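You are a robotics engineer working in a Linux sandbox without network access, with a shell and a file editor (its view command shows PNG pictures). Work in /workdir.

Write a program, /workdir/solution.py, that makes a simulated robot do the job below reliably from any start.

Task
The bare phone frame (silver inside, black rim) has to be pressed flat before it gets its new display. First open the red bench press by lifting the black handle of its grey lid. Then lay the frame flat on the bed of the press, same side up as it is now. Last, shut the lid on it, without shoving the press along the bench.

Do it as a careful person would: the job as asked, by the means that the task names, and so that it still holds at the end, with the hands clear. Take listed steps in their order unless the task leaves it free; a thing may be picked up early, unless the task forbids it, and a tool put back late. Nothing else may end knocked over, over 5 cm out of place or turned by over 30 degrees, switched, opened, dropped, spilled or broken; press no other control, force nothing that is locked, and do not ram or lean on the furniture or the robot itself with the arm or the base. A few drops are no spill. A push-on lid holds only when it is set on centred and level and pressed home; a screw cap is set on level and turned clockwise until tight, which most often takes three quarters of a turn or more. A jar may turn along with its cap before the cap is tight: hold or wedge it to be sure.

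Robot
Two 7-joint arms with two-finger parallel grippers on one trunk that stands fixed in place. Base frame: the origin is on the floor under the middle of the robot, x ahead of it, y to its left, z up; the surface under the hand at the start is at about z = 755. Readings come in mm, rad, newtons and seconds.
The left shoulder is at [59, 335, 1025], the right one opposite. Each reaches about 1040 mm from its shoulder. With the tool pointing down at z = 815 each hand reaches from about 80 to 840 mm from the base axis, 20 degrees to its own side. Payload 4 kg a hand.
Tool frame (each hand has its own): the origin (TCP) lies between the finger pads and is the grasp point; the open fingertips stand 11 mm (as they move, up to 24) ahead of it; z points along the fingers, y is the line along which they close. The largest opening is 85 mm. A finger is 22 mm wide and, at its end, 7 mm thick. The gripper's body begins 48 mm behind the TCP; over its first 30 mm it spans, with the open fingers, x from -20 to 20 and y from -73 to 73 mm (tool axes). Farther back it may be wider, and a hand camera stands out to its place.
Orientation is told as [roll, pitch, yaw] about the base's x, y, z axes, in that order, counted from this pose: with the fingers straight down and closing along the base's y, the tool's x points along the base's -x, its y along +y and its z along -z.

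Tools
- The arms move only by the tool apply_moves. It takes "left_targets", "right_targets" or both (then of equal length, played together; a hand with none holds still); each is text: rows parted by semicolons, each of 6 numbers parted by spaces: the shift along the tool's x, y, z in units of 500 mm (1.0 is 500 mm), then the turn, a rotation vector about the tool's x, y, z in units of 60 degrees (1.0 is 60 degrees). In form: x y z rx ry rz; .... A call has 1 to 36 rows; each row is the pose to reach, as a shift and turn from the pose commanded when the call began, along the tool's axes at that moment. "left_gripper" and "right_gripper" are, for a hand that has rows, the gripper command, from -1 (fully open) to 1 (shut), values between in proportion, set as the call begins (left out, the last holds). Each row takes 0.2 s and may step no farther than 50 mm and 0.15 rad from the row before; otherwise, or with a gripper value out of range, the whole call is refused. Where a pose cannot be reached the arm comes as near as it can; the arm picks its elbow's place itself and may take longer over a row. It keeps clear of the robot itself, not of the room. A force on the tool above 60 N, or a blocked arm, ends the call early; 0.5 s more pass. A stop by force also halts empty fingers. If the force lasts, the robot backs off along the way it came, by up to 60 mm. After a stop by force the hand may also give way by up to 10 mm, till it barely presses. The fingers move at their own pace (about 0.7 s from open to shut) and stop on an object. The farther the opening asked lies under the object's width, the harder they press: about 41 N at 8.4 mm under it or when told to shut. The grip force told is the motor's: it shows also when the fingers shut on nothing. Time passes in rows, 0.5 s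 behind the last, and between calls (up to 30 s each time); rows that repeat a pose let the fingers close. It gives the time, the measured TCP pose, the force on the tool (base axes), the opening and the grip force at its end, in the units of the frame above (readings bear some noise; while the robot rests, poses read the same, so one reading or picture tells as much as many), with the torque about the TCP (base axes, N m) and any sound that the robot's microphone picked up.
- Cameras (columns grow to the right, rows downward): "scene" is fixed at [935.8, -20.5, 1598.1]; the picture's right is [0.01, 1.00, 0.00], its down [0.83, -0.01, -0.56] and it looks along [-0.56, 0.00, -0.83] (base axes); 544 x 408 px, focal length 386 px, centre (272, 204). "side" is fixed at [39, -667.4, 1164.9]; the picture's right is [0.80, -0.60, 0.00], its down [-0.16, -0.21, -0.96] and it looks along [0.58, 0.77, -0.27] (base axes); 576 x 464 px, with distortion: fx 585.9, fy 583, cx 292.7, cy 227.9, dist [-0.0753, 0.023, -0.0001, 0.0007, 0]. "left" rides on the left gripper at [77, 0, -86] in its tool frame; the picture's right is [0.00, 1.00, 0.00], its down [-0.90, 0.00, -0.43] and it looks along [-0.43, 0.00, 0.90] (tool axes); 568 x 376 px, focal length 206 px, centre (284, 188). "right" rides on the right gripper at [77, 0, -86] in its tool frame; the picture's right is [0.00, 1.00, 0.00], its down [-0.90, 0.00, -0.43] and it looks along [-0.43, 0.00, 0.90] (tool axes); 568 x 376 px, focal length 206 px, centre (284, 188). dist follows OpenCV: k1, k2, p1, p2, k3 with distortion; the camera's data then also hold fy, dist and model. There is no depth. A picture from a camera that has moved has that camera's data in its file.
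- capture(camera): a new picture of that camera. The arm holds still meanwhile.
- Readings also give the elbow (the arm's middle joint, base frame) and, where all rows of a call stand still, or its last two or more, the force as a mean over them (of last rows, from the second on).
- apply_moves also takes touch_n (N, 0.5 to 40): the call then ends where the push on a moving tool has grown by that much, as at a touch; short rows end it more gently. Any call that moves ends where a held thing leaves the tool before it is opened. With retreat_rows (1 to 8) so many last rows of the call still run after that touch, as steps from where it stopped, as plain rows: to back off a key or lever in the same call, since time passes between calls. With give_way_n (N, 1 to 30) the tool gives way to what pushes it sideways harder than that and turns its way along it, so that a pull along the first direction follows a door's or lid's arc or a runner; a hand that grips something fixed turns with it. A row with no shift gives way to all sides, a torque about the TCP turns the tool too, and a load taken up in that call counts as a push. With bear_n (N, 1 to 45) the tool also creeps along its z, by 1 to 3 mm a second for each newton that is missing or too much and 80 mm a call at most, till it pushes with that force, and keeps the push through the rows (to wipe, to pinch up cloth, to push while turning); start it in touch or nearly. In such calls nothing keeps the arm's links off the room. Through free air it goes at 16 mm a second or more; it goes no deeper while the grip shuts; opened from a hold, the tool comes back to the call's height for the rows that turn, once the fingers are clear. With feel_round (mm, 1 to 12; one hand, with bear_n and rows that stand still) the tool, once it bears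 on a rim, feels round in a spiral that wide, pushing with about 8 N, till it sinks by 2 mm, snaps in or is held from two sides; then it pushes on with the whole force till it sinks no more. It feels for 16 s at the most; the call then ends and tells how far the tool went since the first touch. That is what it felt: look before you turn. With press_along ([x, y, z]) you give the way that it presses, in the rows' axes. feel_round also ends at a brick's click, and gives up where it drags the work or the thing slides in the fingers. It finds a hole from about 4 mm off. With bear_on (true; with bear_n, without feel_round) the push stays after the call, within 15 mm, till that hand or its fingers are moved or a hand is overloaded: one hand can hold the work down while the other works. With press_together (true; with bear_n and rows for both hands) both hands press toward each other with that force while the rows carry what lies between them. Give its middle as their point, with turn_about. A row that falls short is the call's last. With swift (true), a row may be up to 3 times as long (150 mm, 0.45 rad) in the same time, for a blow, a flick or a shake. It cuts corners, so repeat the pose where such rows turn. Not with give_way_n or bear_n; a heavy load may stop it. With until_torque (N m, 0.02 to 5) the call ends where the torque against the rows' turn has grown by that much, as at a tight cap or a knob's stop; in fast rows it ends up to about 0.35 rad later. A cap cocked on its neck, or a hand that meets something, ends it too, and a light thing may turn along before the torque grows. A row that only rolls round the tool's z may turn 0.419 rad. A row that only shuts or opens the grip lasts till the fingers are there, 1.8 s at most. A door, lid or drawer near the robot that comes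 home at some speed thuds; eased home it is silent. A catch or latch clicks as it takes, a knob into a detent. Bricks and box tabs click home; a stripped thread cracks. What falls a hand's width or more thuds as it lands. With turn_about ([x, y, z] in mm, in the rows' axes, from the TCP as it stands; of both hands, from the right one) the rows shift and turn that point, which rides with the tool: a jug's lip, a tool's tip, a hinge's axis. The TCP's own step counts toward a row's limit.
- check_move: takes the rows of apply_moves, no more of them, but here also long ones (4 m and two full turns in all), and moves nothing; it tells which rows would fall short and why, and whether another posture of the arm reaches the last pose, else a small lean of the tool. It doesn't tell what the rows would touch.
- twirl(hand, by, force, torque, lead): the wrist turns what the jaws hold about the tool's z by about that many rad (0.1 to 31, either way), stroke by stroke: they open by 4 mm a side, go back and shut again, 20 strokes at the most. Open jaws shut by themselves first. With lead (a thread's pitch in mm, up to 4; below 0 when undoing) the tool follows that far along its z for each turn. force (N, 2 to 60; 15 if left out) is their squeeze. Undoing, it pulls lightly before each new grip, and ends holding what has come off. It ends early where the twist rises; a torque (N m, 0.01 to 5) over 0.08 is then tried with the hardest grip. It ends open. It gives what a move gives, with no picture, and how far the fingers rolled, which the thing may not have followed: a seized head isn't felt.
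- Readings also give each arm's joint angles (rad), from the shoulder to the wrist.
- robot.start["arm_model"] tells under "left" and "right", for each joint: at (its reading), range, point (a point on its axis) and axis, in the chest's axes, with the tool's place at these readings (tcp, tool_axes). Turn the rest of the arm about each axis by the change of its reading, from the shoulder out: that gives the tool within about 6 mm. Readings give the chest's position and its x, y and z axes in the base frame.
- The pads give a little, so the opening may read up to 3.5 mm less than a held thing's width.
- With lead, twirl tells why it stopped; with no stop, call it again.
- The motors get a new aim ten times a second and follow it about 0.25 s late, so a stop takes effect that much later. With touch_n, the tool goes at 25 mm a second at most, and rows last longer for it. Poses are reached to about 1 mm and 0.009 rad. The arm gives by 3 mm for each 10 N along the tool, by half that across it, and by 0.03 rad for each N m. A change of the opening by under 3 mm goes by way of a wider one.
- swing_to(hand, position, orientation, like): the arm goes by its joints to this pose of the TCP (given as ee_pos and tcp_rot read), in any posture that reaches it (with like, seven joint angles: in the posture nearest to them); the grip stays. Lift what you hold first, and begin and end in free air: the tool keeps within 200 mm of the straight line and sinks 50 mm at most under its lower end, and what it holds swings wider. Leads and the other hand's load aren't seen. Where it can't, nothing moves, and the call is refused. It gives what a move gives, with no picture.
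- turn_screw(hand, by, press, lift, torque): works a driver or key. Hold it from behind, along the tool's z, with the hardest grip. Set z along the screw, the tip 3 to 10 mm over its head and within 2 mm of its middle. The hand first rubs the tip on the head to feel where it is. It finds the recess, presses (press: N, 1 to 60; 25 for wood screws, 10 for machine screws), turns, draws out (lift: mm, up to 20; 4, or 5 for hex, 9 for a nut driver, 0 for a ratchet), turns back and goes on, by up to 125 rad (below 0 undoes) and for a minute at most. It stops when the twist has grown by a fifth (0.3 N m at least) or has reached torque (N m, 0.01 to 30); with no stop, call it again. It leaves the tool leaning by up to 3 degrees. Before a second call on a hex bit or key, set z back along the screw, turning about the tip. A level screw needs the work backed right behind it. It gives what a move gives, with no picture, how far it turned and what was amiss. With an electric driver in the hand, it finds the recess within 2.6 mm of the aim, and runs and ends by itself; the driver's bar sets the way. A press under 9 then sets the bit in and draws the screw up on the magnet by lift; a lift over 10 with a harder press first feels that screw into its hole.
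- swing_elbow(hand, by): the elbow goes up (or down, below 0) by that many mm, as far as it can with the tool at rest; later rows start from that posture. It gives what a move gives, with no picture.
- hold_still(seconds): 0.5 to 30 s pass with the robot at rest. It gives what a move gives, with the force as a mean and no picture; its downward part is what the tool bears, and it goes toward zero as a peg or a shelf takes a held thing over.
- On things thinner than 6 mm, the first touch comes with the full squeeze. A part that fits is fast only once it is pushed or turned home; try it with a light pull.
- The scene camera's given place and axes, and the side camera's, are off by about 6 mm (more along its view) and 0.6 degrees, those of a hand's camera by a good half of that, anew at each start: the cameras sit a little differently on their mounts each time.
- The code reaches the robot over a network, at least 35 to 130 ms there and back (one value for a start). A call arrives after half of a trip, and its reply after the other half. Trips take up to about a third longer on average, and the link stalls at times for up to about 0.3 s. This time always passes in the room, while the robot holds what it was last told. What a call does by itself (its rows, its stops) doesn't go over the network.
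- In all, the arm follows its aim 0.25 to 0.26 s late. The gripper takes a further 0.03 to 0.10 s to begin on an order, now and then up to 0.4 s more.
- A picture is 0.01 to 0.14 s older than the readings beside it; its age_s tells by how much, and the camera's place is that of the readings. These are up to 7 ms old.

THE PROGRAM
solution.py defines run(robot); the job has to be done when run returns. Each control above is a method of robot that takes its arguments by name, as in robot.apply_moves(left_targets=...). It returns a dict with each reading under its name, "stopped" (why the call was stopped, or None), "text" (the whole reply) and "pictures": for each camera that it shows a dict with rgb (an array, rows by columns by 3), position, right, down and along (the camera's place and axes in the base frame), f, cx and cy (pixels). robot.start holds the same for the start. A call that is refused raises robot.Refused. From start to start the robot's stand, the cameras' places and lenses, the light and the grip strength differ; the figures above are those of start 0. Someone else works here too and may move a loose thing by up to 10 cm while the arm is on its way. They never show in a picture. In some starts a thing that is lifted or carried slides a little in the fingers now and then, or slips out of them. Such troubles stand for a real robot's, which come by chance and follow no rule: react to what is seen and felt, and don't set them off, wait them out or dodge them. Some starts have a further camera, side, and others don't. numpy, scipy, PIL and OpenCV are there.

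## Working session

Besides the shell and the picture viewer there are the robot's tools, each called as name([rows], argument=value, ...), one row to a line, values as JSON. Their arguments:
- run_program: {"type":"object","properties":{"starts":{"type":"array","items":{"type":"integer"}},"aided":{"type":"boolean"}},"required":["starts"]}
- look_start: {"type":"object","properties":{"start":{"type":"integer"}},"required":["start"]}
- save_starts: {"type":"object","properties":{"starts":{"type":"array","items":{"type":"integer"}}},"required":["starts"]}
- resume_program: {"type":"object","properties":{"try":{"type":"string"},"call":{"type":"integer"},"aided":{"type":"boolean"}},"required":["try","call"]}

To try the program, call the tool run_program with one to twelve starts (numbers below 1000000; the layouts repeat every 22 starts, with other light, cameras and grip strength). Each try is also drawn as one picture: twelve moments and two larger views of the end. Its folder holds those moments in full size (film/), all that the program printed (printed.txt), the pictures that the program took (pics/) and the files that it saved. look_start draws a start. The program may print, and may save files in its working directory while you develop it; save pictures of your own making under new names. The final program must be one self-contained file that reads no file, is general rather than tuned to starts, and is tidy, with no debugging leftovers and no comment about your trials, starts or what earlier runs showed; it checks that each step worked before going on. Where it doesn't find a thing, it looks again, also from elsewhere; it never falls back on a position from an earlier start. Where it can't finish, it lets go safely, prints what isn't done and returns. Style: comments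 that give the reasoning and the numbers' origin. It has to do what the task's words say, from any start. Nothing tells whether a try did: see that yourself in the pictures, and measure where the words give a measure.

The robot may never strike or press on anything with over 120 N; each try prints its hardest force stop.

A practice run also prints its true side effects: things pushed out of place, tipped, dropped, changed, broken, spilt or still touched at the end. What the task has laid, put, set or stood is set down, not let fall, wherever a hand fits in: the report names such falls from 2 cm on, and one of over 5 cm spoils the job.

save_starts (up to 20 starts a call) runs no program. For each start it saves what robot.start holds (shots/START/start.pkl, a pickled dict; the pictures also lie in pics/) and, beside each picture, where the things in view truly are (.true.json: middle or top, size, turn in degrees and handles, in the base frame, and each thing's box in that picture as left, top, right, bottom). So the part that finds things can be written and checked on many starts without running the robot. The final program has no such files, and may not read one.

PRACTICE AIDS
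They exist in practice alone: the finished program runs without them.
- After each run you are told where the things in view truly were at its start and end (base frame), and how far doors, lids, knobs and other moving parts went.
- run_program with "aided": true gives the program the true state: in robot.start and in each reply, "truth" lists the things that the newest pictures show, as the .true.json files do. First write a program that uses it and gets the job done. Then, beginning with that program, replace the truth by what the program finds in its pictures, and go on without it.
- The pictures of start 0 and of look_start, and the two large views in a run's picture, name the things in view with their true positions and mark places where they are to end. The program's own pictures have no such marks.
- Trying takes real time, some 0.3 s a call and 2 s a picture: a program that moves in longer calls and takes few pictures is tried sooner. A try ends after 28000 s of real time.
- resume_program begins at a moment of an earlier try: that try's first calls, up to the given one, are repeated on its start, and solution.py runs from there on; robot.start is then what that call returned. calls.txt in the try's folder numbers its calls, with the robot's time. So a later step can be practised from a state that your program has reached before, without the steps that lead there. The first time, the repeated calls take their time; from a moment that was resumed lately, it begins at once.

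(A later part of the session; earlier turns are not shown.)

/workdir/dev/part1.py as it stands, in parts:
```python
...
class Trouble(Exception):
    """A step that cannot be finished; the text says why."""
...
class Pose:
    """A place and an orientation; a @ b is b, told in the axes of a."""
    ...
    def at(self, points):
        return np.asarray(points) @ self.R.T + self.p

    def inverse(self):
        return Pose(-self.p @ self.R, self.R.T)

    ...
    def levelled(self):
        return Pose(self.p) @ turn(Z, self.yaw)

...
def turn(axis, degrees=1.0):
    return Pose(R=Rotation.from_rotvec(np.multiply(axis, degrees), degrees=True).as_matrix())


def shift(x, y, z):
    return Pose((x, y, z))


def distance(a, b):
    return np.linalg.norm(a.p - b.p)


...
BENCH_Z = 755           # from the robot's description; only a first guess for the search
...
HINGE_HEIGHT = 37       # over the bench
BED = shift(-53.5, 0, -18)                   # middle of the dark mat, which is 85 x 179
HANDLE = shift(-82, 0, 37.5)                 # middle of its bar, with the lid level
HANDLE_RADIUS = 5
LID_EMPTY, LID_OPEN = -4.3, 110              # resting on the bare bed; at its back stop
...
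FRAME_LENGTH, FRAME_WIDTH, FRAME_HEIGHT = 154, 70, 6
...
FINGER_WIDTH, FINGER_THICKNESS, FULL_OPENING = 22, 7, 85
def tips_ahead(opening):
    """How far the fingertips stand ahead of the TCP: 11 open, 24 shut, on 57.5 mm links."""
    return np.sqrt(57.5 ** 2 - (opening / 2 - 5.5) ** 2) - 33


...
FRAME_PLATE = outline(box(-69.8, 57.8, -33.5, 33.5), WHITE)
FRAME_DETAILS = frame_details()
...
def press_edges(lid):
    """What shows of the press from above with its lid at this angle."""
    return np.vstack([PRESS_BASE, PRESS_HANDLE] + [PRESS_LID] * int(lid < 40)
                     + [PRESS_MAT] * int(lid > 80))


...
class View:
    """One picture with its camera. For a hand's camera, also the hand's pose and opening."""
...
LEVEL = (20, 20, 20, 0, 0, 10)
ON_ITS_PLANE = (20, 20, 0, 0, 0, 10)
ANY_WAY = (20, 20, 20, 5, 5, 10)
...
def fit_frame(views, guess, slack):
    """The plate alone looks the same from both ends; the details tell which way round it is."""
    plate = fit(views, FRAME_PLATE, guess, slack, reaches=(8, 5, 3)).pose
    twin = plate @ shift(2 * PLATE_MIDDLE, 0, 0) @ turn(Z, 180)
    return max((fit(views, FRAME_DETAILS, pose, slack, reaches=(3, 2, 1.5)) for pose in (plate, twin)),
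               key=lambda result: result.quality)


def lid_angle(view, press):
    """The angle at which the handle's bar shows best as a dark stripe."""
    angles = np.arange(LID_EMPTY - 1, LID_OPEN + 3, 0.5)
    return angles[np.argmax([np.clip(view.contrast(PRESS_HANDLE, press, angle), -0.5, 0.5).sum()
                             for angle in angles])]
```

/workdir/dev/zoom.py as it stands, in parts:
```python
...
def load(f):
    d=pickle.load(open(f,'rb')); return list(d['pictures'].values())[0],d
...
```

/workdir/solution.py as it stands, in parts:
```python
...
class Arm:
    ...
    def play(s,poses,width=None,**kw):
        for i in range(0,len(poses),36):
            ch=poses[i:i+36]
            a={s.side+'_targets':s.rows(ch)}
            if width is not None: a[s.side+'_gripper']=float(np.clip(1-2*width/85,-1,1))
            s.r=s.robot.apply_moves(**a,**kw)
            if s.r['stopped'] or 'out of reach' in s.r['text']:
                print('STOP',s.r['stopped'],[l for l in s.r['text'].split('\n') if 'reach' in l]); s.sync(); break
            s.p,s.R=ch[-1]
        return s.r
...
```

View /workdir/m1.png

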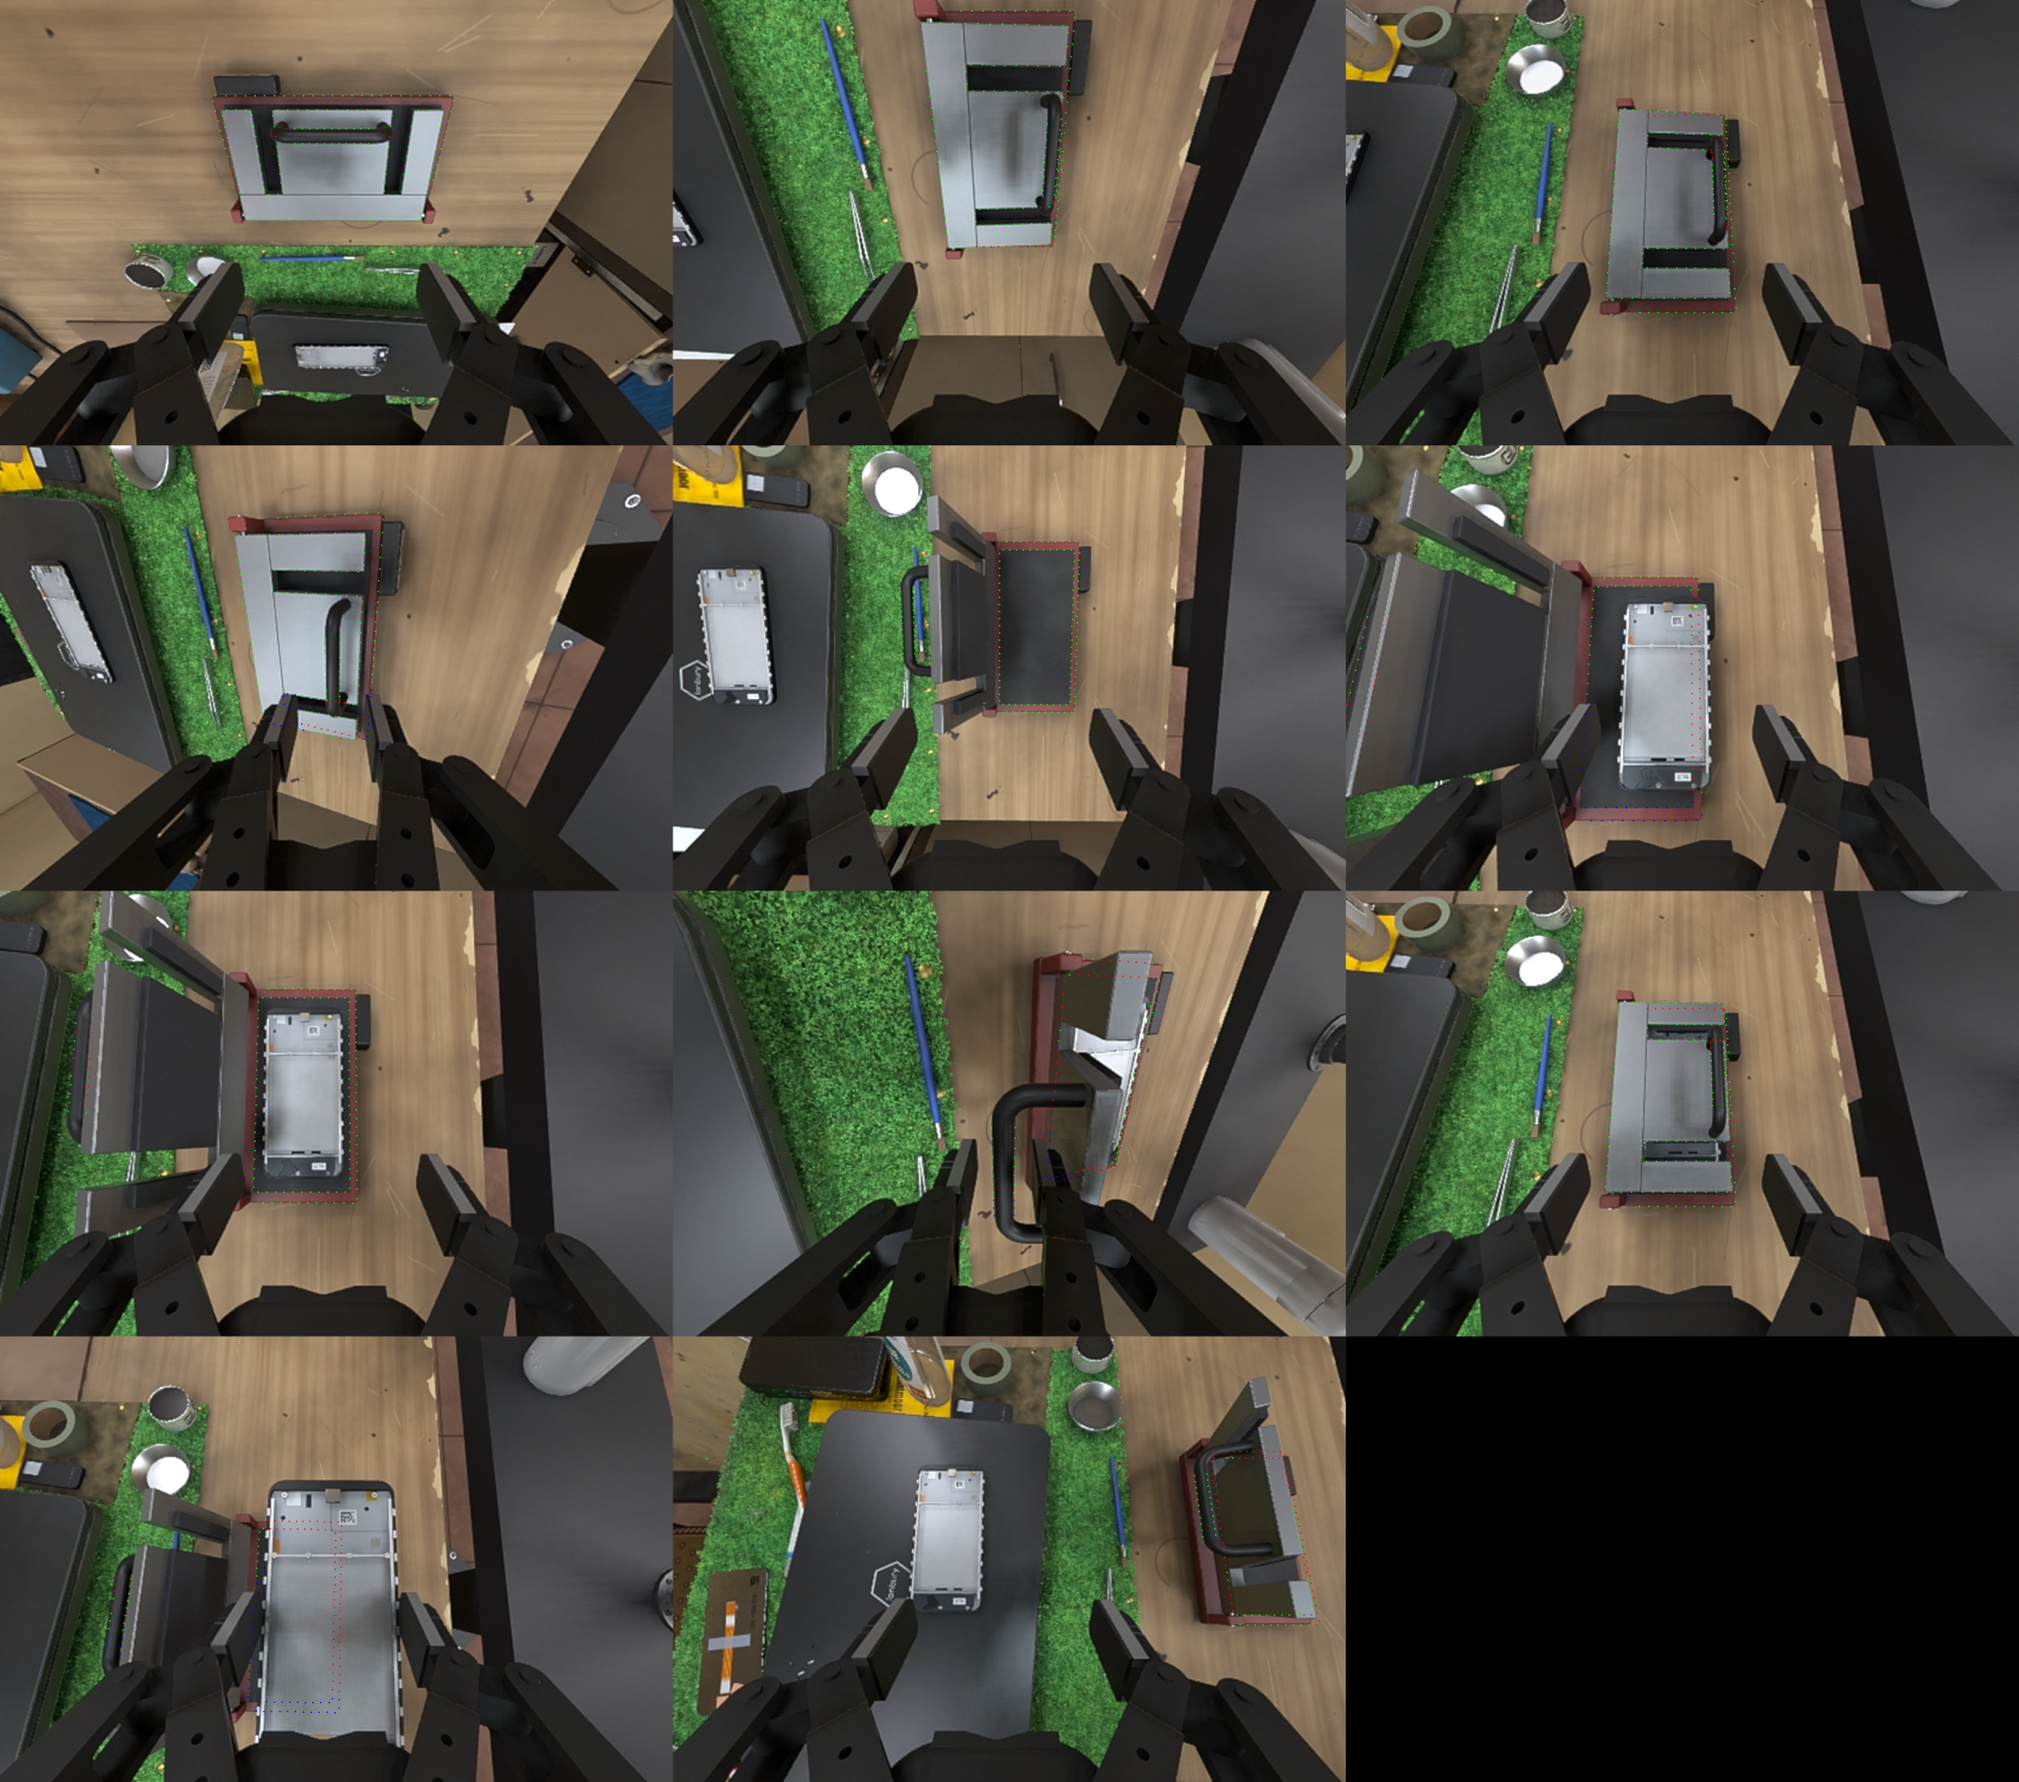

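View /workdir/m2.png

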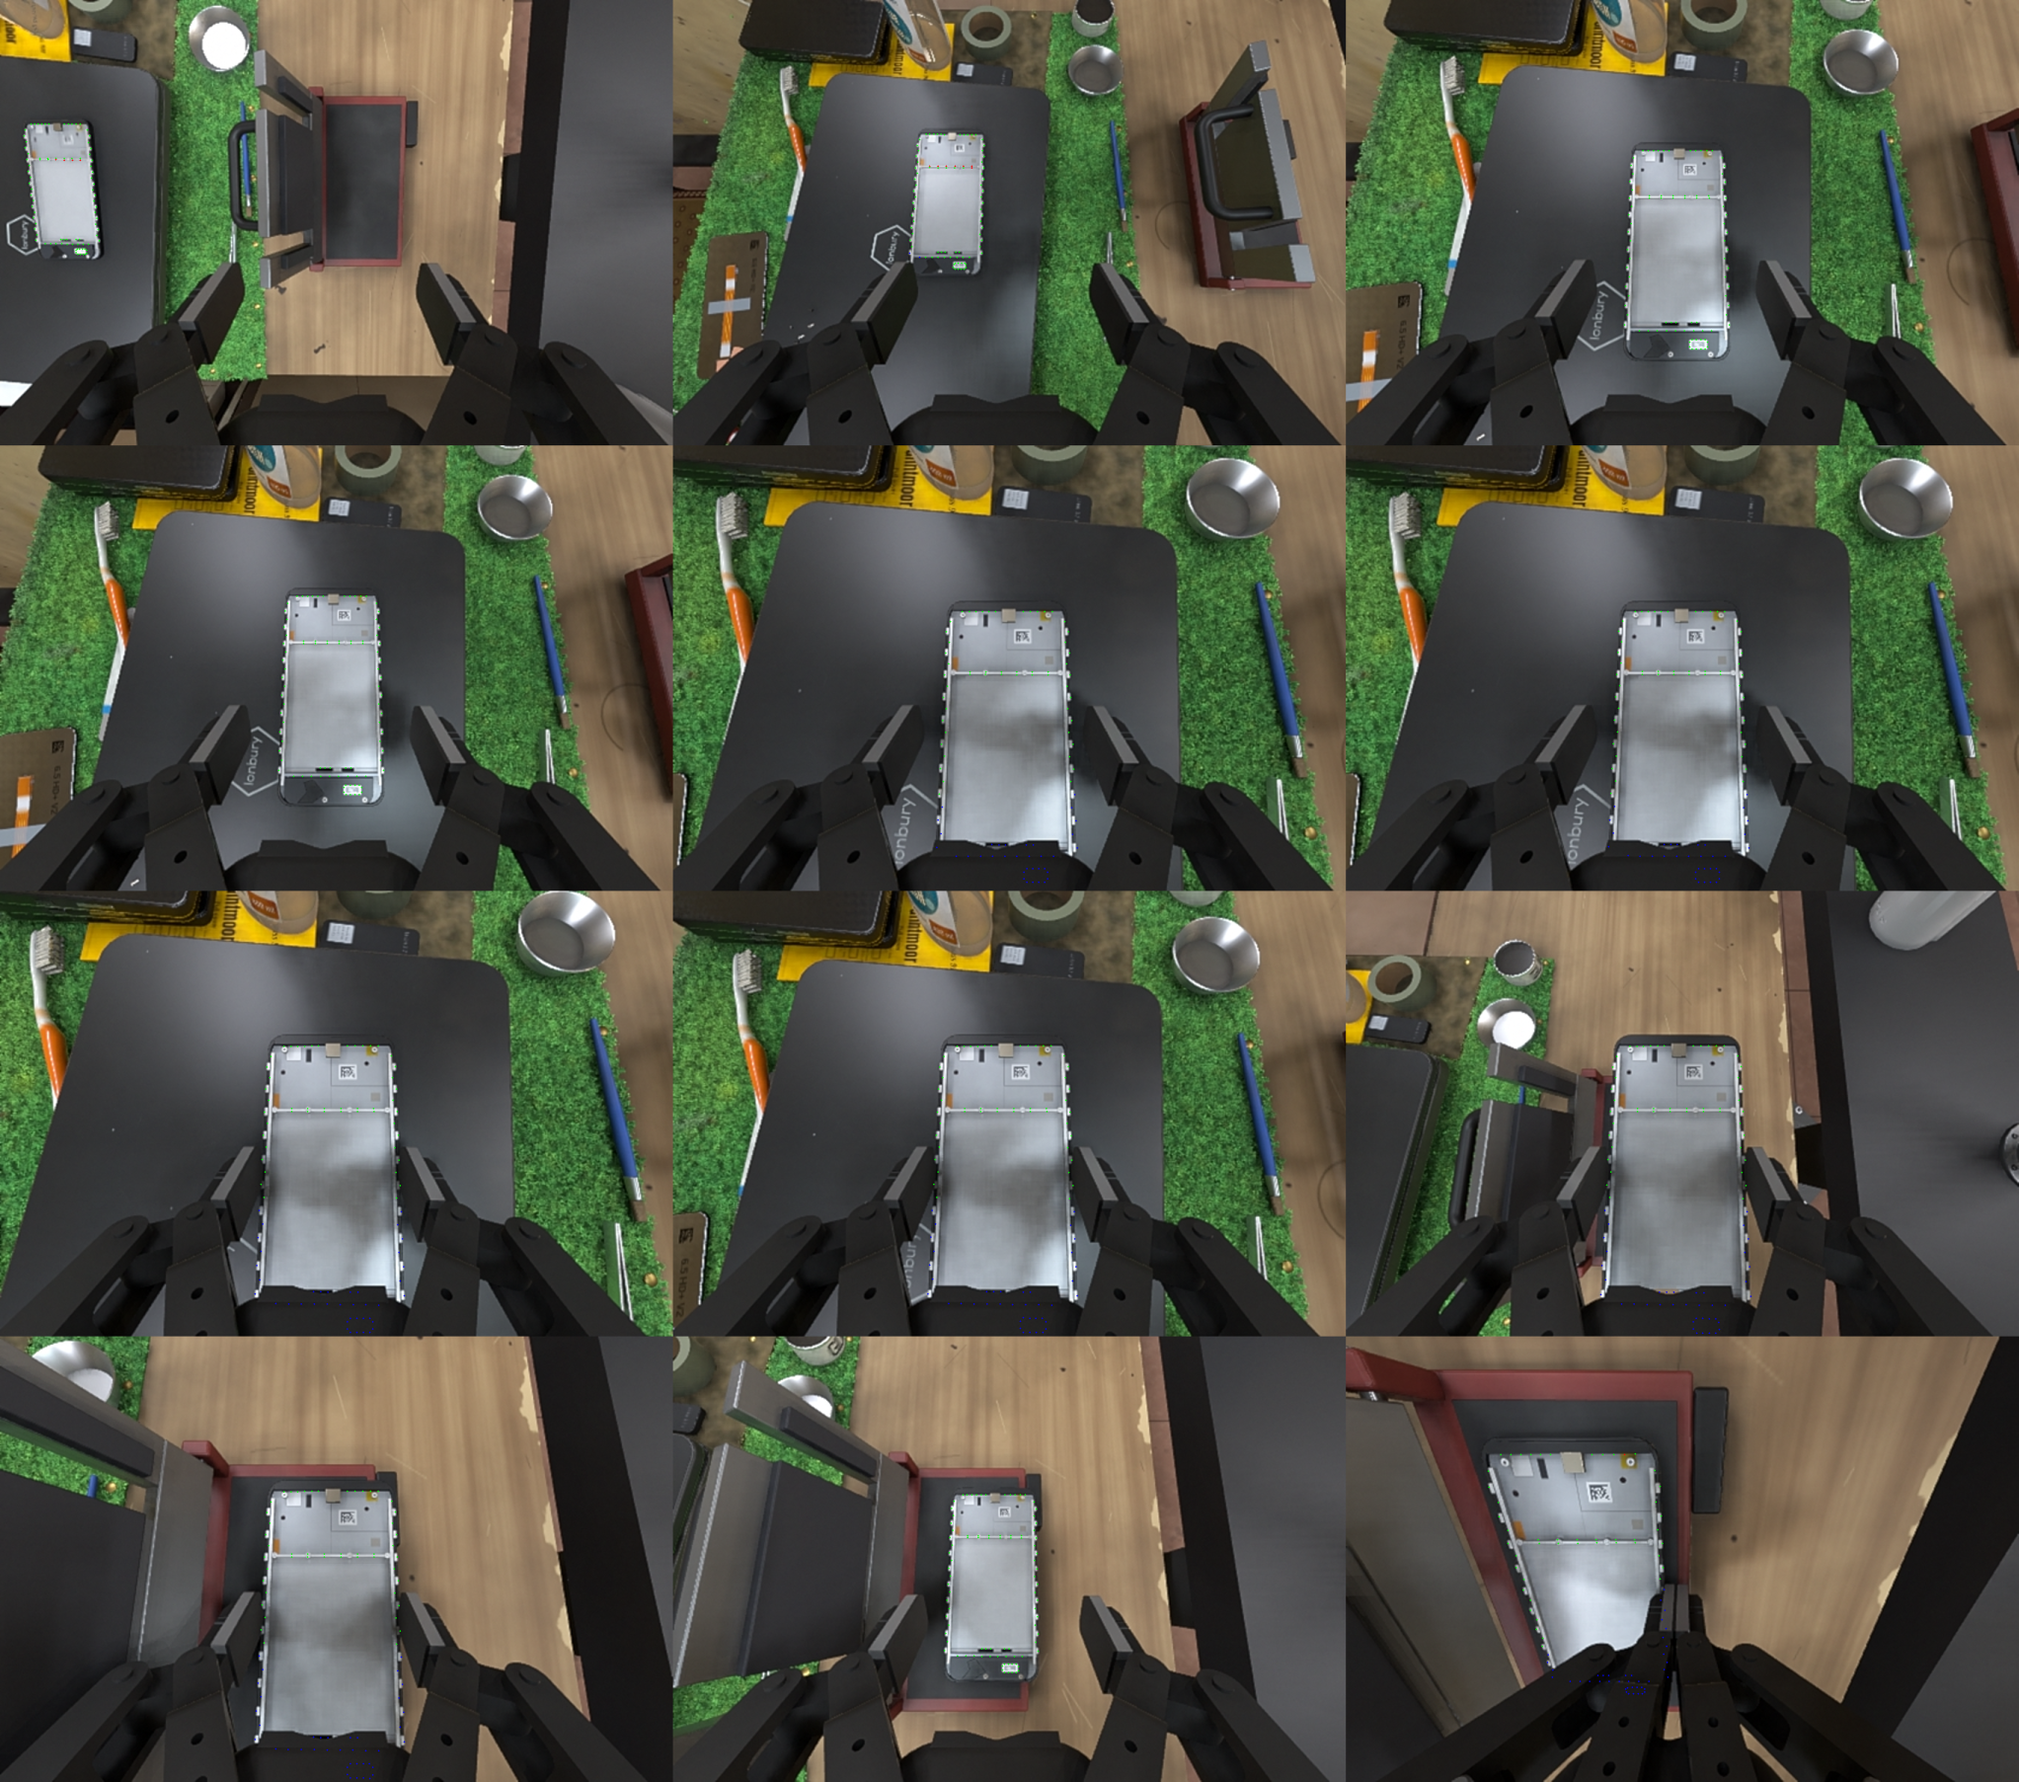

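```bash
cd /workdir; python - <<'E'
import sys,pickle; sys.path.insert(0,'dev')
from part1 import *
np.set_printoptions(suppress=True,precision=2,linewidth=200)
DOWN=Pose(R=np.diag([-1.,1.,-1.]))
for s in range(0,40,3):
    d=pickle.load(open(f'shots/{s}/start.pkl','rb'))
    T=Pose(d['left_ee_pos'],Rotation.from_euler('xyz',d['left_tcp_rot']).as_matrix())@DOWN
    p=d['pictures']['left']; v=View(p); c=T.inverse()@v.told
    print(s,T.p,d['left_tcp_rot'],c.p,c.R[:,2],p['rgb'].shape,p['f'],p.get('dist'),d['chest position'],d['pictures']['scene']['position'])
print(d.keys()); print(d['arm_model']['left'])
E
grep -h -i -m3 "reach" runs/00[345]_start0/printed.txt | cut -c1-400
```

```text
0 [ 431.   160.4 1068.7] [0.0, 0.0, 0.0] [ 77.5  -0.2 -86.3] [-0.43 -0.    0.9 ] (376, 568, 3) 206.1 None [0.1, -0.1, 1024.9] [ 935.8  -20.5 1598.1]
3 [ 490.2  234.2 1063.3] [0.0, 0.0, 0.0] [ 77.1  -0.3 -86.1] [-0.43  0.    0.9 ] (376, 568, 3) 206.1 None [0.1, 0.0, 1024.7] [ 936.3 -106.1 1592.4]
6 [ 421.3  184.1 1075.5] [0.0, 0.0, 0.0] [ 76.7   0.  -86.2] [-0.43  0.    0.9 ] (376, 568, 3) 206.1 None [0.1, -0.1, 1024.8] [1140.4  216.9 1860.7]
9 [ 513.5  178.6 1011.3] [0.0, -0.002, 0.0] [ 77.13   0.   -86.15] [-0.43  0.    0.9 ] (376, 568, 3) 206.1 None [0.0, 0.1, 1024.7] [1039.3 -218.3 1461.1]
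12 [ 514.1  176.5 1016.9] [0.0, 0.0, 0.0] [ 77.6  -0.1 -86. ] [-0.43  0.    0.9 ] (376, 568, 3) 206.1 None [-0.0, -0.1, 1024.8] [1282.7 -217.9 1689.3]
15 [ 487.7  239.8 1028.4] [0.0, 0.0, 0.0] [ 76.4  -0.4 -86.1] [-0.43 -0.    0.9 ] (376, 568, 3) 206.1 None [0.1, -0.1, 1024.8] [1051.3  -62.2 1443.2]
18 [ 426.5  171.5 1079.5] [0.0, 0.0, 0.0] [ 76.2  -0.3 -85.8] [-0.43 -0.    0.9 ] (376, 568, 3) 206.1 None [-0.2, -0.0, 1024.7] [1003.5  215.7 1445.8]
21 [ 431.7  158.2 1078.9] [0.0, 0.0, 0.0] [ 76.3   0.3 -86.3] [-0.43  0.    0.9 ] (376, 568, 3) 206.1 None [-0.0, 0.1, 1024.9] [1669.7 -113.3 1854.7]
24 [ 477.8  259.3 1078.2] [0.0, 0.0, 0.0] [ 76.8  -0.8 -86.2] [-0.43 -0.    0.9 ] (376, 568, 3) 206.1 None [-0.0, -0.0, 1024.8] [ 796.3 -345.3 1558.1]
27 [ 430.1  162.8 1063.7] [0.0, 0.0, 0.0] [ 76.5  -0.3 -86.3] [-0.43 -0.    0.9 ] (376, 568, 3) 206.1 None [0.1, 0.0, 1024.9] [ 894.8 -331.1 1505.9]
30 [ 502.5  206.  1025.6] [0.0, 0.0, 0.002] [ 76.4    0.65 -85.9 ] [-0.43 -0.    0.9 ] (376, 568, 3) 206.1 None [0.1, -0.0, 1024.9] [ 982.2  101.6 1509.1]
33 [ 513.3  178.7 1038.6] [0.0, 0.0, 0.0] [ 77.    0.6 -86. ] [-0.43  0.    0.9 ] (376, 568, 3) 206.1 None [0.1, -0.1, 1024.6] [ 954.3  -16.3 1544.8]
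36 [ 432.3  157.6 1072. ] [0.0, 0.0, 0.0] [ 77.5   0.  -86.3] [-0.43  0.    0.9 ] (376, 568, 3) 206.1 None [0.0, 0.0, 1024.9] [ 958.6  -22.1 1533.8]
39 [ 494.9  225.1 1024.6] [0.0, 0.0, 0.0] [ 76.4  -0.3 -86.1] [-0.43 -0.    0.9 ] (376, 568, 3) 206.1 None [-0.1, 0.1, 1024.7] [1228.6 -195.  1742.6]
dict_keys(['stopped', 'text', 'time', 'left_ee_pos', 'left_tcp_rot', 'left_force', 'left_wrist_torque', 'left_width', 'left_grip_force', 'left_joint angles', 'left_elbow', 'right_ee_pos', 'right_tcp_rot', 'right_force', 'right_wrist_torque', 'right_width', 'right_grip_force', 'right_joint angles', 'right_elbow', 'chest position', 'chest axes', 'pictures', 'arm_model'])
{'at': [-0.13579, 0.40701, -0.5503, 1.48109, 0.21572, 1.31406, 2.7084], 'range': [[-3.05433, 3.05433], [-2.19911, 2.19911], [-3.05433, 3.05433], [0.03491, 2.53073], [-3.05433, 3.05433], [-2.04204, 2.04204], [-3.05433, 3.05433]], 'point': [[60.0, 330.0, -128.4], [59.3, 335.3, 0.0], [140.9, 352.9, 193.2], [221.2, 358.4, 387.7], [401.9, 268.0, 336.1], [494.8, 224.9, 309.2], [494.7, 224.7, 141.8]], 'axis': [[0.0, 0.0, -1.0], [-0.1354, 0.9908, 0.0], [0.3923, 0.0536, 0.9183], [0.3605, 0.9095, -0.2071], [0.878, -0.4058, -0.2538], [0.4195, 0.9078, 0.0], [0.0001, 0.0, -1.0]], 'slides': [False, False, False, False, False, False, False], 'tcp': [494.7, 224.7, -0.3], 'tool_axes': [[-1.0, -0.0003, -0.0001], [-0.0003, 1.0, 0.0], [0.0001, 0.0, -1.0]]}
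left hand out of reach, approached as far as the arm can: row 11 (row 11: joint 4 at its end (1 is at the shoulder); short by 6.0 mm and 0.017 rad)
STOP None ['left hand out of reach, approached as far as the arm can: row 1 (row 1: joint 6 at its end (1 is at the shoulder); short by 5.0 mm and 0.0 rad)']
```

```bash
cd /workdir; cat > dev/part2.py <<'E'


# ------------------------------------------------------------------------------ the hand

DOWN = Pose(R=np.diag([-1.0, 1.0, -1.0]))    # the tool at roll, pitch and yaw 0
SHOULDER = np.array([59, 335, 1025])         # the left one, from the robot's description
WRIST = shift(0, 0, -310)                    # from the arm's model
ARM_REACH = 722         # shoulder to wrist; the arm's model gives 735 with a straight elbow


def aim(heading, tilt=0):
    """Fingers down and closing across the heading; the hand leans along it, camera uppermost."""
    return turn(Z, heading) @ turn(Y, tilt) @ DOWN


def within_reach(pose):
    """The pose, drawn level towards the shoulder as far as the arm needs."""
    arm = (pose @ WRIST).p - SHOULDER
    allowed = np.sqrt(max(ARM_REACH ** 2 - arm[2] ** 2, 0))
    return pose.moved(arm * [1, 1, 0] * min(allowed / np.hypot(*arm[:2]) - 1, 0))


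def looking_at(place, orientation, away):
    """What lies on the tool's axis shows near the middle of the picture, clear of the fingers."""
    return within_reach(Pose(place) @ orientation @ shift(0, 0, -away))


class Hand:
    """One arm, moved by poses in the base frame."""

    def __init__(self, robot, side):
        self.robot, self.side, self.reply = robot, side, robot.start
        self.mount = Pose()     # how far the camera sits from where it is said to

    @property
    def pose(self):
        turned = Rotation.from_euler("xyz", self.reply[self.side + "_tcp_rot"]).as_matrix()
        return Pose(self.reply[self.side + "_ee_pos"], turned) @ DOWN

    @property
    def opening(self):
        return self.reply[self.side + "_width"]

    def play(self, poses, opening=None, start=None, **options):
        """Go through the poses, one to a row; False if a stop or the arm's reach cut that short.

        Rows count from the measured pose, which takes out the arm's standing error. Under a
        load the arm gives way; then start tells the pose that it was last sent to.
        """
        start = start or self.pose
        if opening is not None:
            options[self.side + "_gripper"] = 1 - 2 * opening / FULL_OPENING
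        for first in range(0, len(poses), 36):
            batch = poses[first:first + 36]
            rows = (np.r_[step.p / 500, step.rotvec / 60] for step in (start.inverse() @ p for p in batch))
            options[self.side + "_targets"] = "; ".join(" ".join(f"{v:.6f}" for v in row) for row in rows)
            self.reply = self.robot.apply_moves(**options)
            start = batch[-1]
            if self.reply["stopped"] or distance(self.pose, start) > 12:
                return False
        return True

    def move(self, *targets, step=40, **options):
        """Straight lines through the targets, in rows of at most step mm and 7 degrees."""
        poses, last = [], self.pose
        for target in targets:
            turning = (last.inverse() @ target).rotvec
            count = int(max(distance(last, target) / step, np.linalg.norm(turning) / 7)) + 1
            poses += [last.moved((target.p - last.p) * part) @ turn(turning, part)
                      for part in np.arange(1, count + 1) / count]
            last = target
        return self.play(poses, **options)

    def travel(self, target, level, **options):
        """Up to a level that clears what lies between, across, and down to the target."""
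        way = [within_reach(pose.moved(max(level - pose.p[2], 0) * Z)) for pose in (self.pose, target)]
        if not self.move(*way, **options):
            raise Trouble("the arm was stopped on its way")
        if distance(way[-1], target) > 1:
            self.approach(target)

    def approach(self, target, **options):
        """Move close to things: slowly, and stopping at 8 N, well above the force's noise."""
        if not self.move(target, step=10, touch_n=8, **options):
            raise Trouble("the hand met something in its way")

    def grip(self, opening):
        # Four rows outlast the fingers' delay and travel.
        self.play([self.pose] * 4, opening)

    def look(self):
        picture = self.robot.capture(camera=self.side)["pictures"][self.side]
        return View(picture, self.mount, self.pose, self.opening)


# ------------------------------------------------------------------------------- the job

WORK_AREA, WORK_SPAN = (580, 0), 400         # the stretch of bench that the arms can reach
SEARCH_SPAN = 130       # a thing may have been moved by 100 since it was last seen
TRUSTED = 0.5           # least quality of a fit
CLEARANCE = 145         # travel this high over the hinge: the open lid stands 90 over it

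PINCH_OPENING = 80      # 5 to spare on each side of the frame
SET_DOWN_SHORT = 25     # nearer the hinge, the knuckles would meet the open lid


def on_handle(press, lid):
    """The tool with its fingers round the handle's bar and the lid at this angle.

    The bar is round and rolls between the pads, so the hand need not turn with the lid. It
    leans just enough to keep the knuckles off it: 20 degrees forward, then 20 back.
    """
    lean = np.interp(lid, (LID_EMPTY, LID_OPEN), (-20, 20))
    bar = Pose((press @ turn(Y, lid) @ HANDLE).p, press.R)
    return bar @ turn(Y, lean) @ aim(90) @ shift(0, 0, -8)


def fingertips(place, opening):
    """The tool pose that has the lower corners of its leaning fingertips at this pose."""
    return place @ shift(FINGER_WIDTH / 2, 0, -tips_ahead(opening))


def pinch_for(frame):
    """How to hold the frame across its middle, in its own axes; None if it is out of reach.

    Leaning the hand along the frame keeps both fingertips level, brings the wrist nearer to
    the shoulder and has the camera look straight down on what it holds.
    """
    headings = sorted((0, 180), key=lambda heading: abs((frame.yaw + heading + 70) % 360 - 180))
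    for tilt in (35, 40, 45, 50):
        pinch = shift(0, 0, -FRAME_HEIGHT) @ aim(headings[0], tilt)
        tool = fingertips(frame @ pinch, FRAME_WIDTH).moved(15 * Z)
        if distance(within_reach(tool), tool) == 0:
            return pinch
    return None


class Job:
    def __init__(self, robot):
        self.robot, self.hand = robot, Hand(robot, "left")
        self.press, self.lid = None, LID_EMPTY      # as last seen
        self.frame = None                           # as last seen or let go
        self.holding = None                         # "lid" or "frame"

    @property
    def level(self):
        return (self.press.p[2] if self.press else BENCH_Z + HINGE_HEIGHT) + CLEARANCE

    def look_from(self, tool):
        self.hand.travel(tool, self.level, opening=FULL_OPENING)
        return self.hand.look()

    def fixed_views(self):
        cameras = [name for name in ("scene", "right") if name in self.robot.start["pictures"]]
        return [View(self.robot.capture(camera=name)["pictures"][name]) for name in cameras]

    def guesses(self, last, edges, heights, lid=0):
        """Places to look at: where a thing last was, where other cameras see it, then all over."""
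        if last:
            yield last
        views = self.fixed_views() + [self.look_from(Pose((450, 150, self.level + 130)) @ aim(0))]
        for some in (views, views[:1]):
            yield sweep(some, edges, heights, WORK_AREA, WORK_SPAN, lid)
        for x, y in ((400, 100), (400, -100), (600, -100), (600, 100), (750, 50)):
            yield shift(x, y, max(heights))

    # ---- the press

    def press_in(self, view, near, lids):
        """The best fit of the press in a view, where it is thought to be or else around there."""
        def attempt(pose, lid):
            return fit([view], press_edges(lid), pose, ON_ITS_PLANE, lid, reaches=(8, 5, 3, 2, 1.5))

        def best(fits):
            return max(fits, key=lambda result: result.quality)

        seen = best(attempt(near, lid) for lid in lids)
        if seen.quality < 0.7:
            poses = [sweep([view], press_edges(lid), near.p[2:], near.p, SEARCH_SPAN, lid) for lid in lids]
            seen = best([seen, *map(attempt, poses, lids)])
        return seen if seen.quality > TRUSTED else None

    def find_press(self):
        """Look at the press from three sides. That also tells how the hand's camera sits."""
        height = BENCH_Z + HINGE_HEIGHT
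        for guess in self.guesses(None, press_edges(LID_EMPTY), [height], LID_EMPTY):
            views, press = [], guess
            for orientation in (aim(0), aim(90), aim(90, 40)):
                views.append(self.look_from(looking_at((press @ BED).p, orientation, 165)))
                seen = self.press_in(views[-1], press, [LID_EMPTY])
                if not seen:
                    break
                press = seen.pose
            else:
                seen = fit(views, press_edges(LID_EMPTY), press, LEVEL, LID_EMPTY,
                           reaches=(8, 5, 3, 2, 1.5), calibrate=True)
                if seen.quality > TRUSTED:
                    self.press, self.hand.mount = seen.pose, seen.mount
                    return
        raise Trouble("the press was not found")

    def see_press(self):
        """Look from over the hinge, where the handle shows at every angle of the lid."""
        for spot in ((-20, 0, 0), (-70, 0, 0), (-20, 50, 0), (-40, -40, 60)):
            view = self.look_from(looking_at(self.press.at(spot), self.press.levelled().moved(-self.press.p) @ aim(90, 20), 170))
            seen = self.press_in(view, self.press, [lid_angle(view, self.press), self.lid])
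            if seen:
                moved = distance(seen.pose, self.press)
                self.press, self.lid = seen.pose, seen.lid
                if moved < 20:
                    return
        raise Trouble("the press was lost from sight")

    def swing_lid(self, shut):
        """Take the handle, lead the lid to one end of its way, let go and look at the result."""
        hand = self.hand
        self.see_press()
        grasp = on_handle(self.press, self.lid)
        # An opening of 28 fits between the bar and the lid, and leaves 9 on each side of the bar.
        hand.travel(grasp @ shift(0, 0, -30), self.level, opening=28)
        hand.approach(grasp)
        self.holding = "lid"
        # 3.3 under the bar's width gives some 15 N: firm, yet the bar can roll.
        hand.grip(2 * HANDLE_RADIUS - 3.3)
        if hand.opening < 2 * HANDLE_RADIUS - 2.5:
            raise Trouble("the fingers missed the handle")
        near_end = 7 if shut else LID_OPEN - 5
        angles = np.linspace(self.lid, near_end, int(abs(near_end - self.lid) / 4) + 2)[1:]
        if not hand.play([on_handle(self.press, angle) for angle in angles], start=grasp):
            raise Trouble("the lid did not follow")
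        # The end is eased home; shutting, until the frame takes the lid's weight off the hand.
        angles = np.linspace(near_end, LID_EMPTY, 28) if shut else np.linspace(near_end, LID_OPEN, 8)
        poses = [on_handle(self.press, angle) for angle in angles]
        hand.play(poses[1:], start=poses[0], touch_n=6 if shut else 10)
        self.let_go()
        self.see_press()

    def open_lid(self):
        if not self.press:
            self.find_press()
        self.swing_lid(shut=False)
        return self.lid > LID_OPEN - 8

    def shut_lid(self):
        self.swing_lid(shut=True)
        return abs(self.lid) < 2

    # ---- the frame

    def frame_in(self, view, near, heights=()):
        """The best fit of the frame in a view, where it is thought to be or else around there."""
        seen = fit_frame([view], near, ANY_WAY)
        if seen.quality < 0.8:
            found = sweep([view], FRAME_PLATE, [near.p[2], *heights], near.p, SEARCH_SPAN)
            other = fit_frame([view], found @ shift(0, 0, 0), ANY_WAY)
            seen = max(seen, other, key=lambda result: result.quality)
        return seen.pose if seen.quality > TRUSTED else None

    def find_frame(self):
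        # It may lie on the bench or on something as high as the press.
        heights = self.press.p[2] - HINGE_HEIGHT + FRAME_HEIGHT + np.array([0, 19, 38])
        for guess in self.guesses(self.frame, FRAME_PLATE, heights):
            view = self.look_from(looking_at(guess.p, aim(90, 35), 130))
            self.frame = self.frame_in(view, guess, heights)
            if self.frame:
                return
        raise Trouble("the frame was not found")

    def pick_up(self, pinch):
        hand = self.hand
        # Look again on the way down; if the frame is not where it was, start afresh.
        for height in (60, 15):
            tool = within_reach(fingertips(self.frame @ pinch, PINCH_OPENING).moved(height * Z))
            hand.travel(tool, min(self.level, hand.pose.p[2]), opening=PINCH_OPENING)
            before, self.frame = self.frame, self.frame_in(hand.look(), self.frame)
            if not self.frame or distance(before, self.frame) > 12:
                self.frame = self.frame or before
                return False
            if abs((before.inverse() @ self.frame).yaw) > 90:
                pinch = turn(Z, 180) @ pinch
        tool = fingertips(self.frame @ pinch, PINCH_OPENING)
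        hand.approach(tool.moved(10 * Z))
        hand.move(tool.moved(-2 * Z), step=2, touch_n=3)
        if hand.pose.p[2] > tool.p[2] + 3:
            raise Trouble("the fingers landed on something beside the frame")
        # The fingertips advance as they close; they are to end just off the surface.
        advance = tips_ahead(FRAME_WIDTH - 2) - tips_ahead(PINCH_OPENING)
        hand.move(hand.pose.moved(0.8 * Z) @ shift(0, 0, -advance))
        self.holding = "frame"
        hand.grip(0)
        self.in_hand = hand.pose.inverse() @ self.frame
        if not self.still_held():
            raise Trouble("the fingers missed the frame")
        return True

    def still_held(self):
        return abs(self.hand.opening - FRAME_WIDTH) < 4

    def carry(self, *places, **options):
        """Take the held frame through these poses, and see how it then lies in the fingers."""
        hand = self.hand
        arrived = hand.move(*(within_reach(place @ self.in_hand.inverse()) for place in places), **options)
        self.frame = hand.pose @ self.in_hand
        if not arrived or not self.still_held():
            raise Trouble("the frame slipped out or met something")
        view = hand.look()
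        seen = self.frame_in(view, self.frame)
        if not seen:
            raise Trouble("the frame does not show in the fingers")
        self.frame = view.cover = seen
        self.in_hand = hand.pose.inverse() @ seen
        return view

    def bring_to_bed(self):
        hand = self.hand
        end = 90 if self.in_hand.R[0, 0] < 0 else -90       # the hand is to lean to the left

        def over_bed(short, height):
            return self.press @ BED @ shift(-short, 0, height + FRAME_HEIGHT) @ turn(Z, end)

        self.carry(self.frame.moved(15 * Z), step=10)
        # 130 over the bed clears the open lid by 22. The bed shows beside the frame from 85 short.
        aside = over_bed(85, 130)
        way = [Pose((*self.frame.p[:2], aside.p[2]), self.frame.R), aside]
        view = self.carry(*way, step=30)
        seen = self.press_in(view, self.press, [self.lid])
        if not seen:
            raise Trouble("the bed does not show")
        self.press = seen.pose
        self.carry(over_bed(SET_DOWN_SHORT + 15, 130), over_bed(SET_DOWN_SHORT, 12), step=10, touch_n=8)
        hand.move(over_bed(SET_DOWN_SHORT, 8) @ self.in_hand.inverse(), touch_n=3)
        self.let_go()

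    def push(self, frame):
        """Push the frame, told in the bed's axes, one step towards the middle of the bed."""
        bed = self.press @ BED
        if abs(frame.p[1]) > 4:
            # Sideways with the back of the shut fingers.
            opening, side = 0, np.sign(frame.p[1])
            end = np.array([frame.p[0], side * (FRAME_LENGTH / 2 + FINGER_THICKNESS), 1.5])
            begin = end + (frame.p[1] + side * 10) * Y
        else:
            # Forward with two fingers set apart, which also squares the frame.
            opening = 60
            end = np.array([-FRAME_WIDTH / 2 - FINGER_WIDTH / 2, frame.p[1], 1.5])
            begin = end + (frame.p[0] - 8 - 45 * abs(frame.R[0, 0])) * X
        begin, end = (bed @ Pose(place) @ aim(0) @ shift(0, 0, -tips_ahead(opening)) for place in (begin, end))
        self.hand.travel(begin.moved(12 * Z), self.level, opening=opening)
        self.hand.approach(begin)
        self.hand.move(end, step=3, touch_n=6)
        self.hand.move(self.hand.pose.moved((begin.p - end.p) * 5 / distance(begin, end)))
        self.frame = bed @ shift(0, 0, FRAME_HEIGHT) @ turn(Z, 90)

    def lay_frame(self):
        """Look at the frame, and do the one thing that it needs next."""
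        self.find_frame()
        frame = (self.press @ BED).inverse() @ self.frame
        (x, y, z), askew = frame.p, abs(frame.yaw % 180 - 90)
        if abs(z - FRAME_HEIGHT) < 3 and frame.tilt < 4 and -45 < x < 7 and abs(y) < 40 and askew < 25:
            if x > -3 and abs(y) <= 4 and askew < 2:
                return True
            self.push(frame)
            return False
        pinch = pinch_for(self.frame)
        if not pinch:
            raise Trouble("the frame is out of reach")
        if self.pick_up(pinch):
            self.bring_to_bed()
        return False

    # ---- the whole

    def let_go(self):
        """Put down whatever is held, open the fingers just enough and draw back."""
        hand = self.hand
        if self.holding == "frame":
            if self.still_held():
                floor = self.press.p[2] - HINGE_HEIGHT
                hand.move(hand.pose.moved((floor - hand.pose.p[2]) * Z), step=5, touch_n=3)
                self.frame = hand.pose @ self.in_hand
                hand.grip(FRAME_WIDTH + 7)
            hand.move(hand.pose.moved(15 * Z))
        elif self.holding == "lid":
            hand.grip(28)
            hand.move(hand.pose @ shift(0, 0, -30), step=10)
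        self.holding = None

    def repeat(self, step, times):
        """Do a step until it reports success. After trouble, let go and begin it anew."""
        why = "it did not come right"
        for _ in range(times):
            try:
                if step():
                    return
            except (Trouble, self.robot.Refused) as trouble:
                why = str(trouble)
                self.let_go()
        raise Trouble(why)


def run(robot):
    job, right = Job(robot), Hand(robot, "right")
    steps = [("open the lid", job.open_lid, 4), ("lay the frame on the bed", job.lay_frame, 14),
             ("shut the lid on the frame", job.shut_lid, 4)]
    # The right hand waits in front of its own shoulder, out of the left one's way.
    right.move(Pose((400, -SHOULDER[1], 1100)) @ DOWN)
    while steps:
        try:
            job.repeat(*steps[0][1:])
        except Trouble as why:
            print(f"Not done: {', '.join(step[0] for step in steps)} ({why}).")
            break
        steps.pop(0)
    job.hand.move(within_reach(job.hand.pose.moved(80 * Z)))
E
cat > dev/log.py <<'E'


# ======================= development logging (not part of the final program)
import pickle as _pk, time as _time, inspect as _insp
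np.set_printoptions(suppress=True, precision=1, linewidth=220)
class _Spy:
    def __init__(s, robot):
        s.r = robot; s.start = robot.start; s.Refused = robot.Refused; s.n = 0; s.last = robot.start; s.tr = None
    def who(s):
        names = [f.function for f in _insp.stack(0)[2:9]]
        return '<'.join(n for n in names if n not in ('play', 'wrapped', 'repeat', 'run', '<module>', '_run', '<listcomp>', '<genexpr>'))[:44]
    def truth(s, r):
        T = {t['name']: t for t in r.get('truth', [])}
        f, l, b = T.get('phone frame'), T.get('press lid'), T.get('bonding press')
        return '%s | %s' % (f and (f['centre'], f['yaw'], f['tilt']), l and (l['pivot'], b and b['yaw'], l['now'])) if T else ''
    def apply_moves(s, **k):
        try: r = s.r.apply_moves(**k)
        except s.Refused as e:
            print('REFUSED', e); raise
        s.last = r; h = 'left' if 'left_targets' in k else 'right'
        notes = [l[:150] for l in r['text'].split('\n') if l.startswith('heard') or 'reach' in l]
        print('%6.1f %-44s n%-2d %s rot%s F%s w%.1f g%.0f q%s %s %s' % (r['time'], s.who(), k[h + '_targets'].count(';') + 1, np.array(r[h + '_ee_pos']), np.degrees(r[h + '_tcp_rot']).round(), np.array(r[h + '_force']).round(), r[h + '_width'], r[h + '_grip_force'], np.array(r[h + '_joint angles']), ('STOP:' + r['stopped'][11:90]) if r['stopped'] else '', notes or ''))
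        return r
    def capture(s, camera):
        r = s.r.capture(camera=camera)
        _pk.dump(dict(pictures={camera: dict(r['pictures'][camera])}, truth=r.get('truth', []), who=s.who(), reading={k: v for k, v in dict(s.last).items() if k.startswith('left')}, mount=(_job[0].hand.mount.p, _job[0].hand.mount.R)), open('v%02d_%s.pkl' % (s.n, camera), 'wb'))
        print('   pic v%02d %s %s TRUE %s' % (s.n, camera, s.who(), s.truth(r))); s.n += 1
        return r
    def __getattr__(s, k): return getattr(s.r, k)
_fit = fit
def fit(views, edges, *a, **k):
    f = _fit(views, edges, *a, **k)
    if edges is not FRAME_PLATE and (f.quality > 0.3 or edges is not FRAME_DETAILS):
        print('      fit %s %s yaw %.1f tilt %.1f lid %.1f q %.2f' % ('frame' if edges is FRAME_DETAILS else 'press', f.pose.p, f.pose.yaw, f.pose.tilt, f.lid, f.quality), (f.mount.p, f.mount.rotvec) if k.get('calibrate') else '')
    return f
_sweep = sweep
def sweep(views, edges, *a, **k):
    p = _sweep(views, edges, *a, **k); print('      sweep', len(views), 'frame' if edges is FRAME_PLATE else 'press', p.p, round(p.yaw)); return p
_tinit = Trouble.__init__
def _ti(s, *a): print('!!! TROUBLE', *a); _tinit(s, *a)
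Trouble.__init__ = _ti
_job = []
_jinit = Job.__init__
def _ji(s, *a): _jinit(s, *a); _job.append(s)
Job.__init__ = _ji
_run = run
def run(robot):
    _run(_Spy(robot))
E
cat > dev/mk.sh <<'E'
#!/bin/bash
cd /workdir; if [ "$1" = final ]; then cat dev/part1.py dev/part2.py > solution.py; else cat dev/part1.py dev/part2.py dev/log.py $1 > solution.py; fi; python -c "import ast;ast.parse(open('solution.py').read())" && wc -l solution.py
E
chmod +x dev/mk.sh; dev/mk.sh
```

```text
818 solution.py
```

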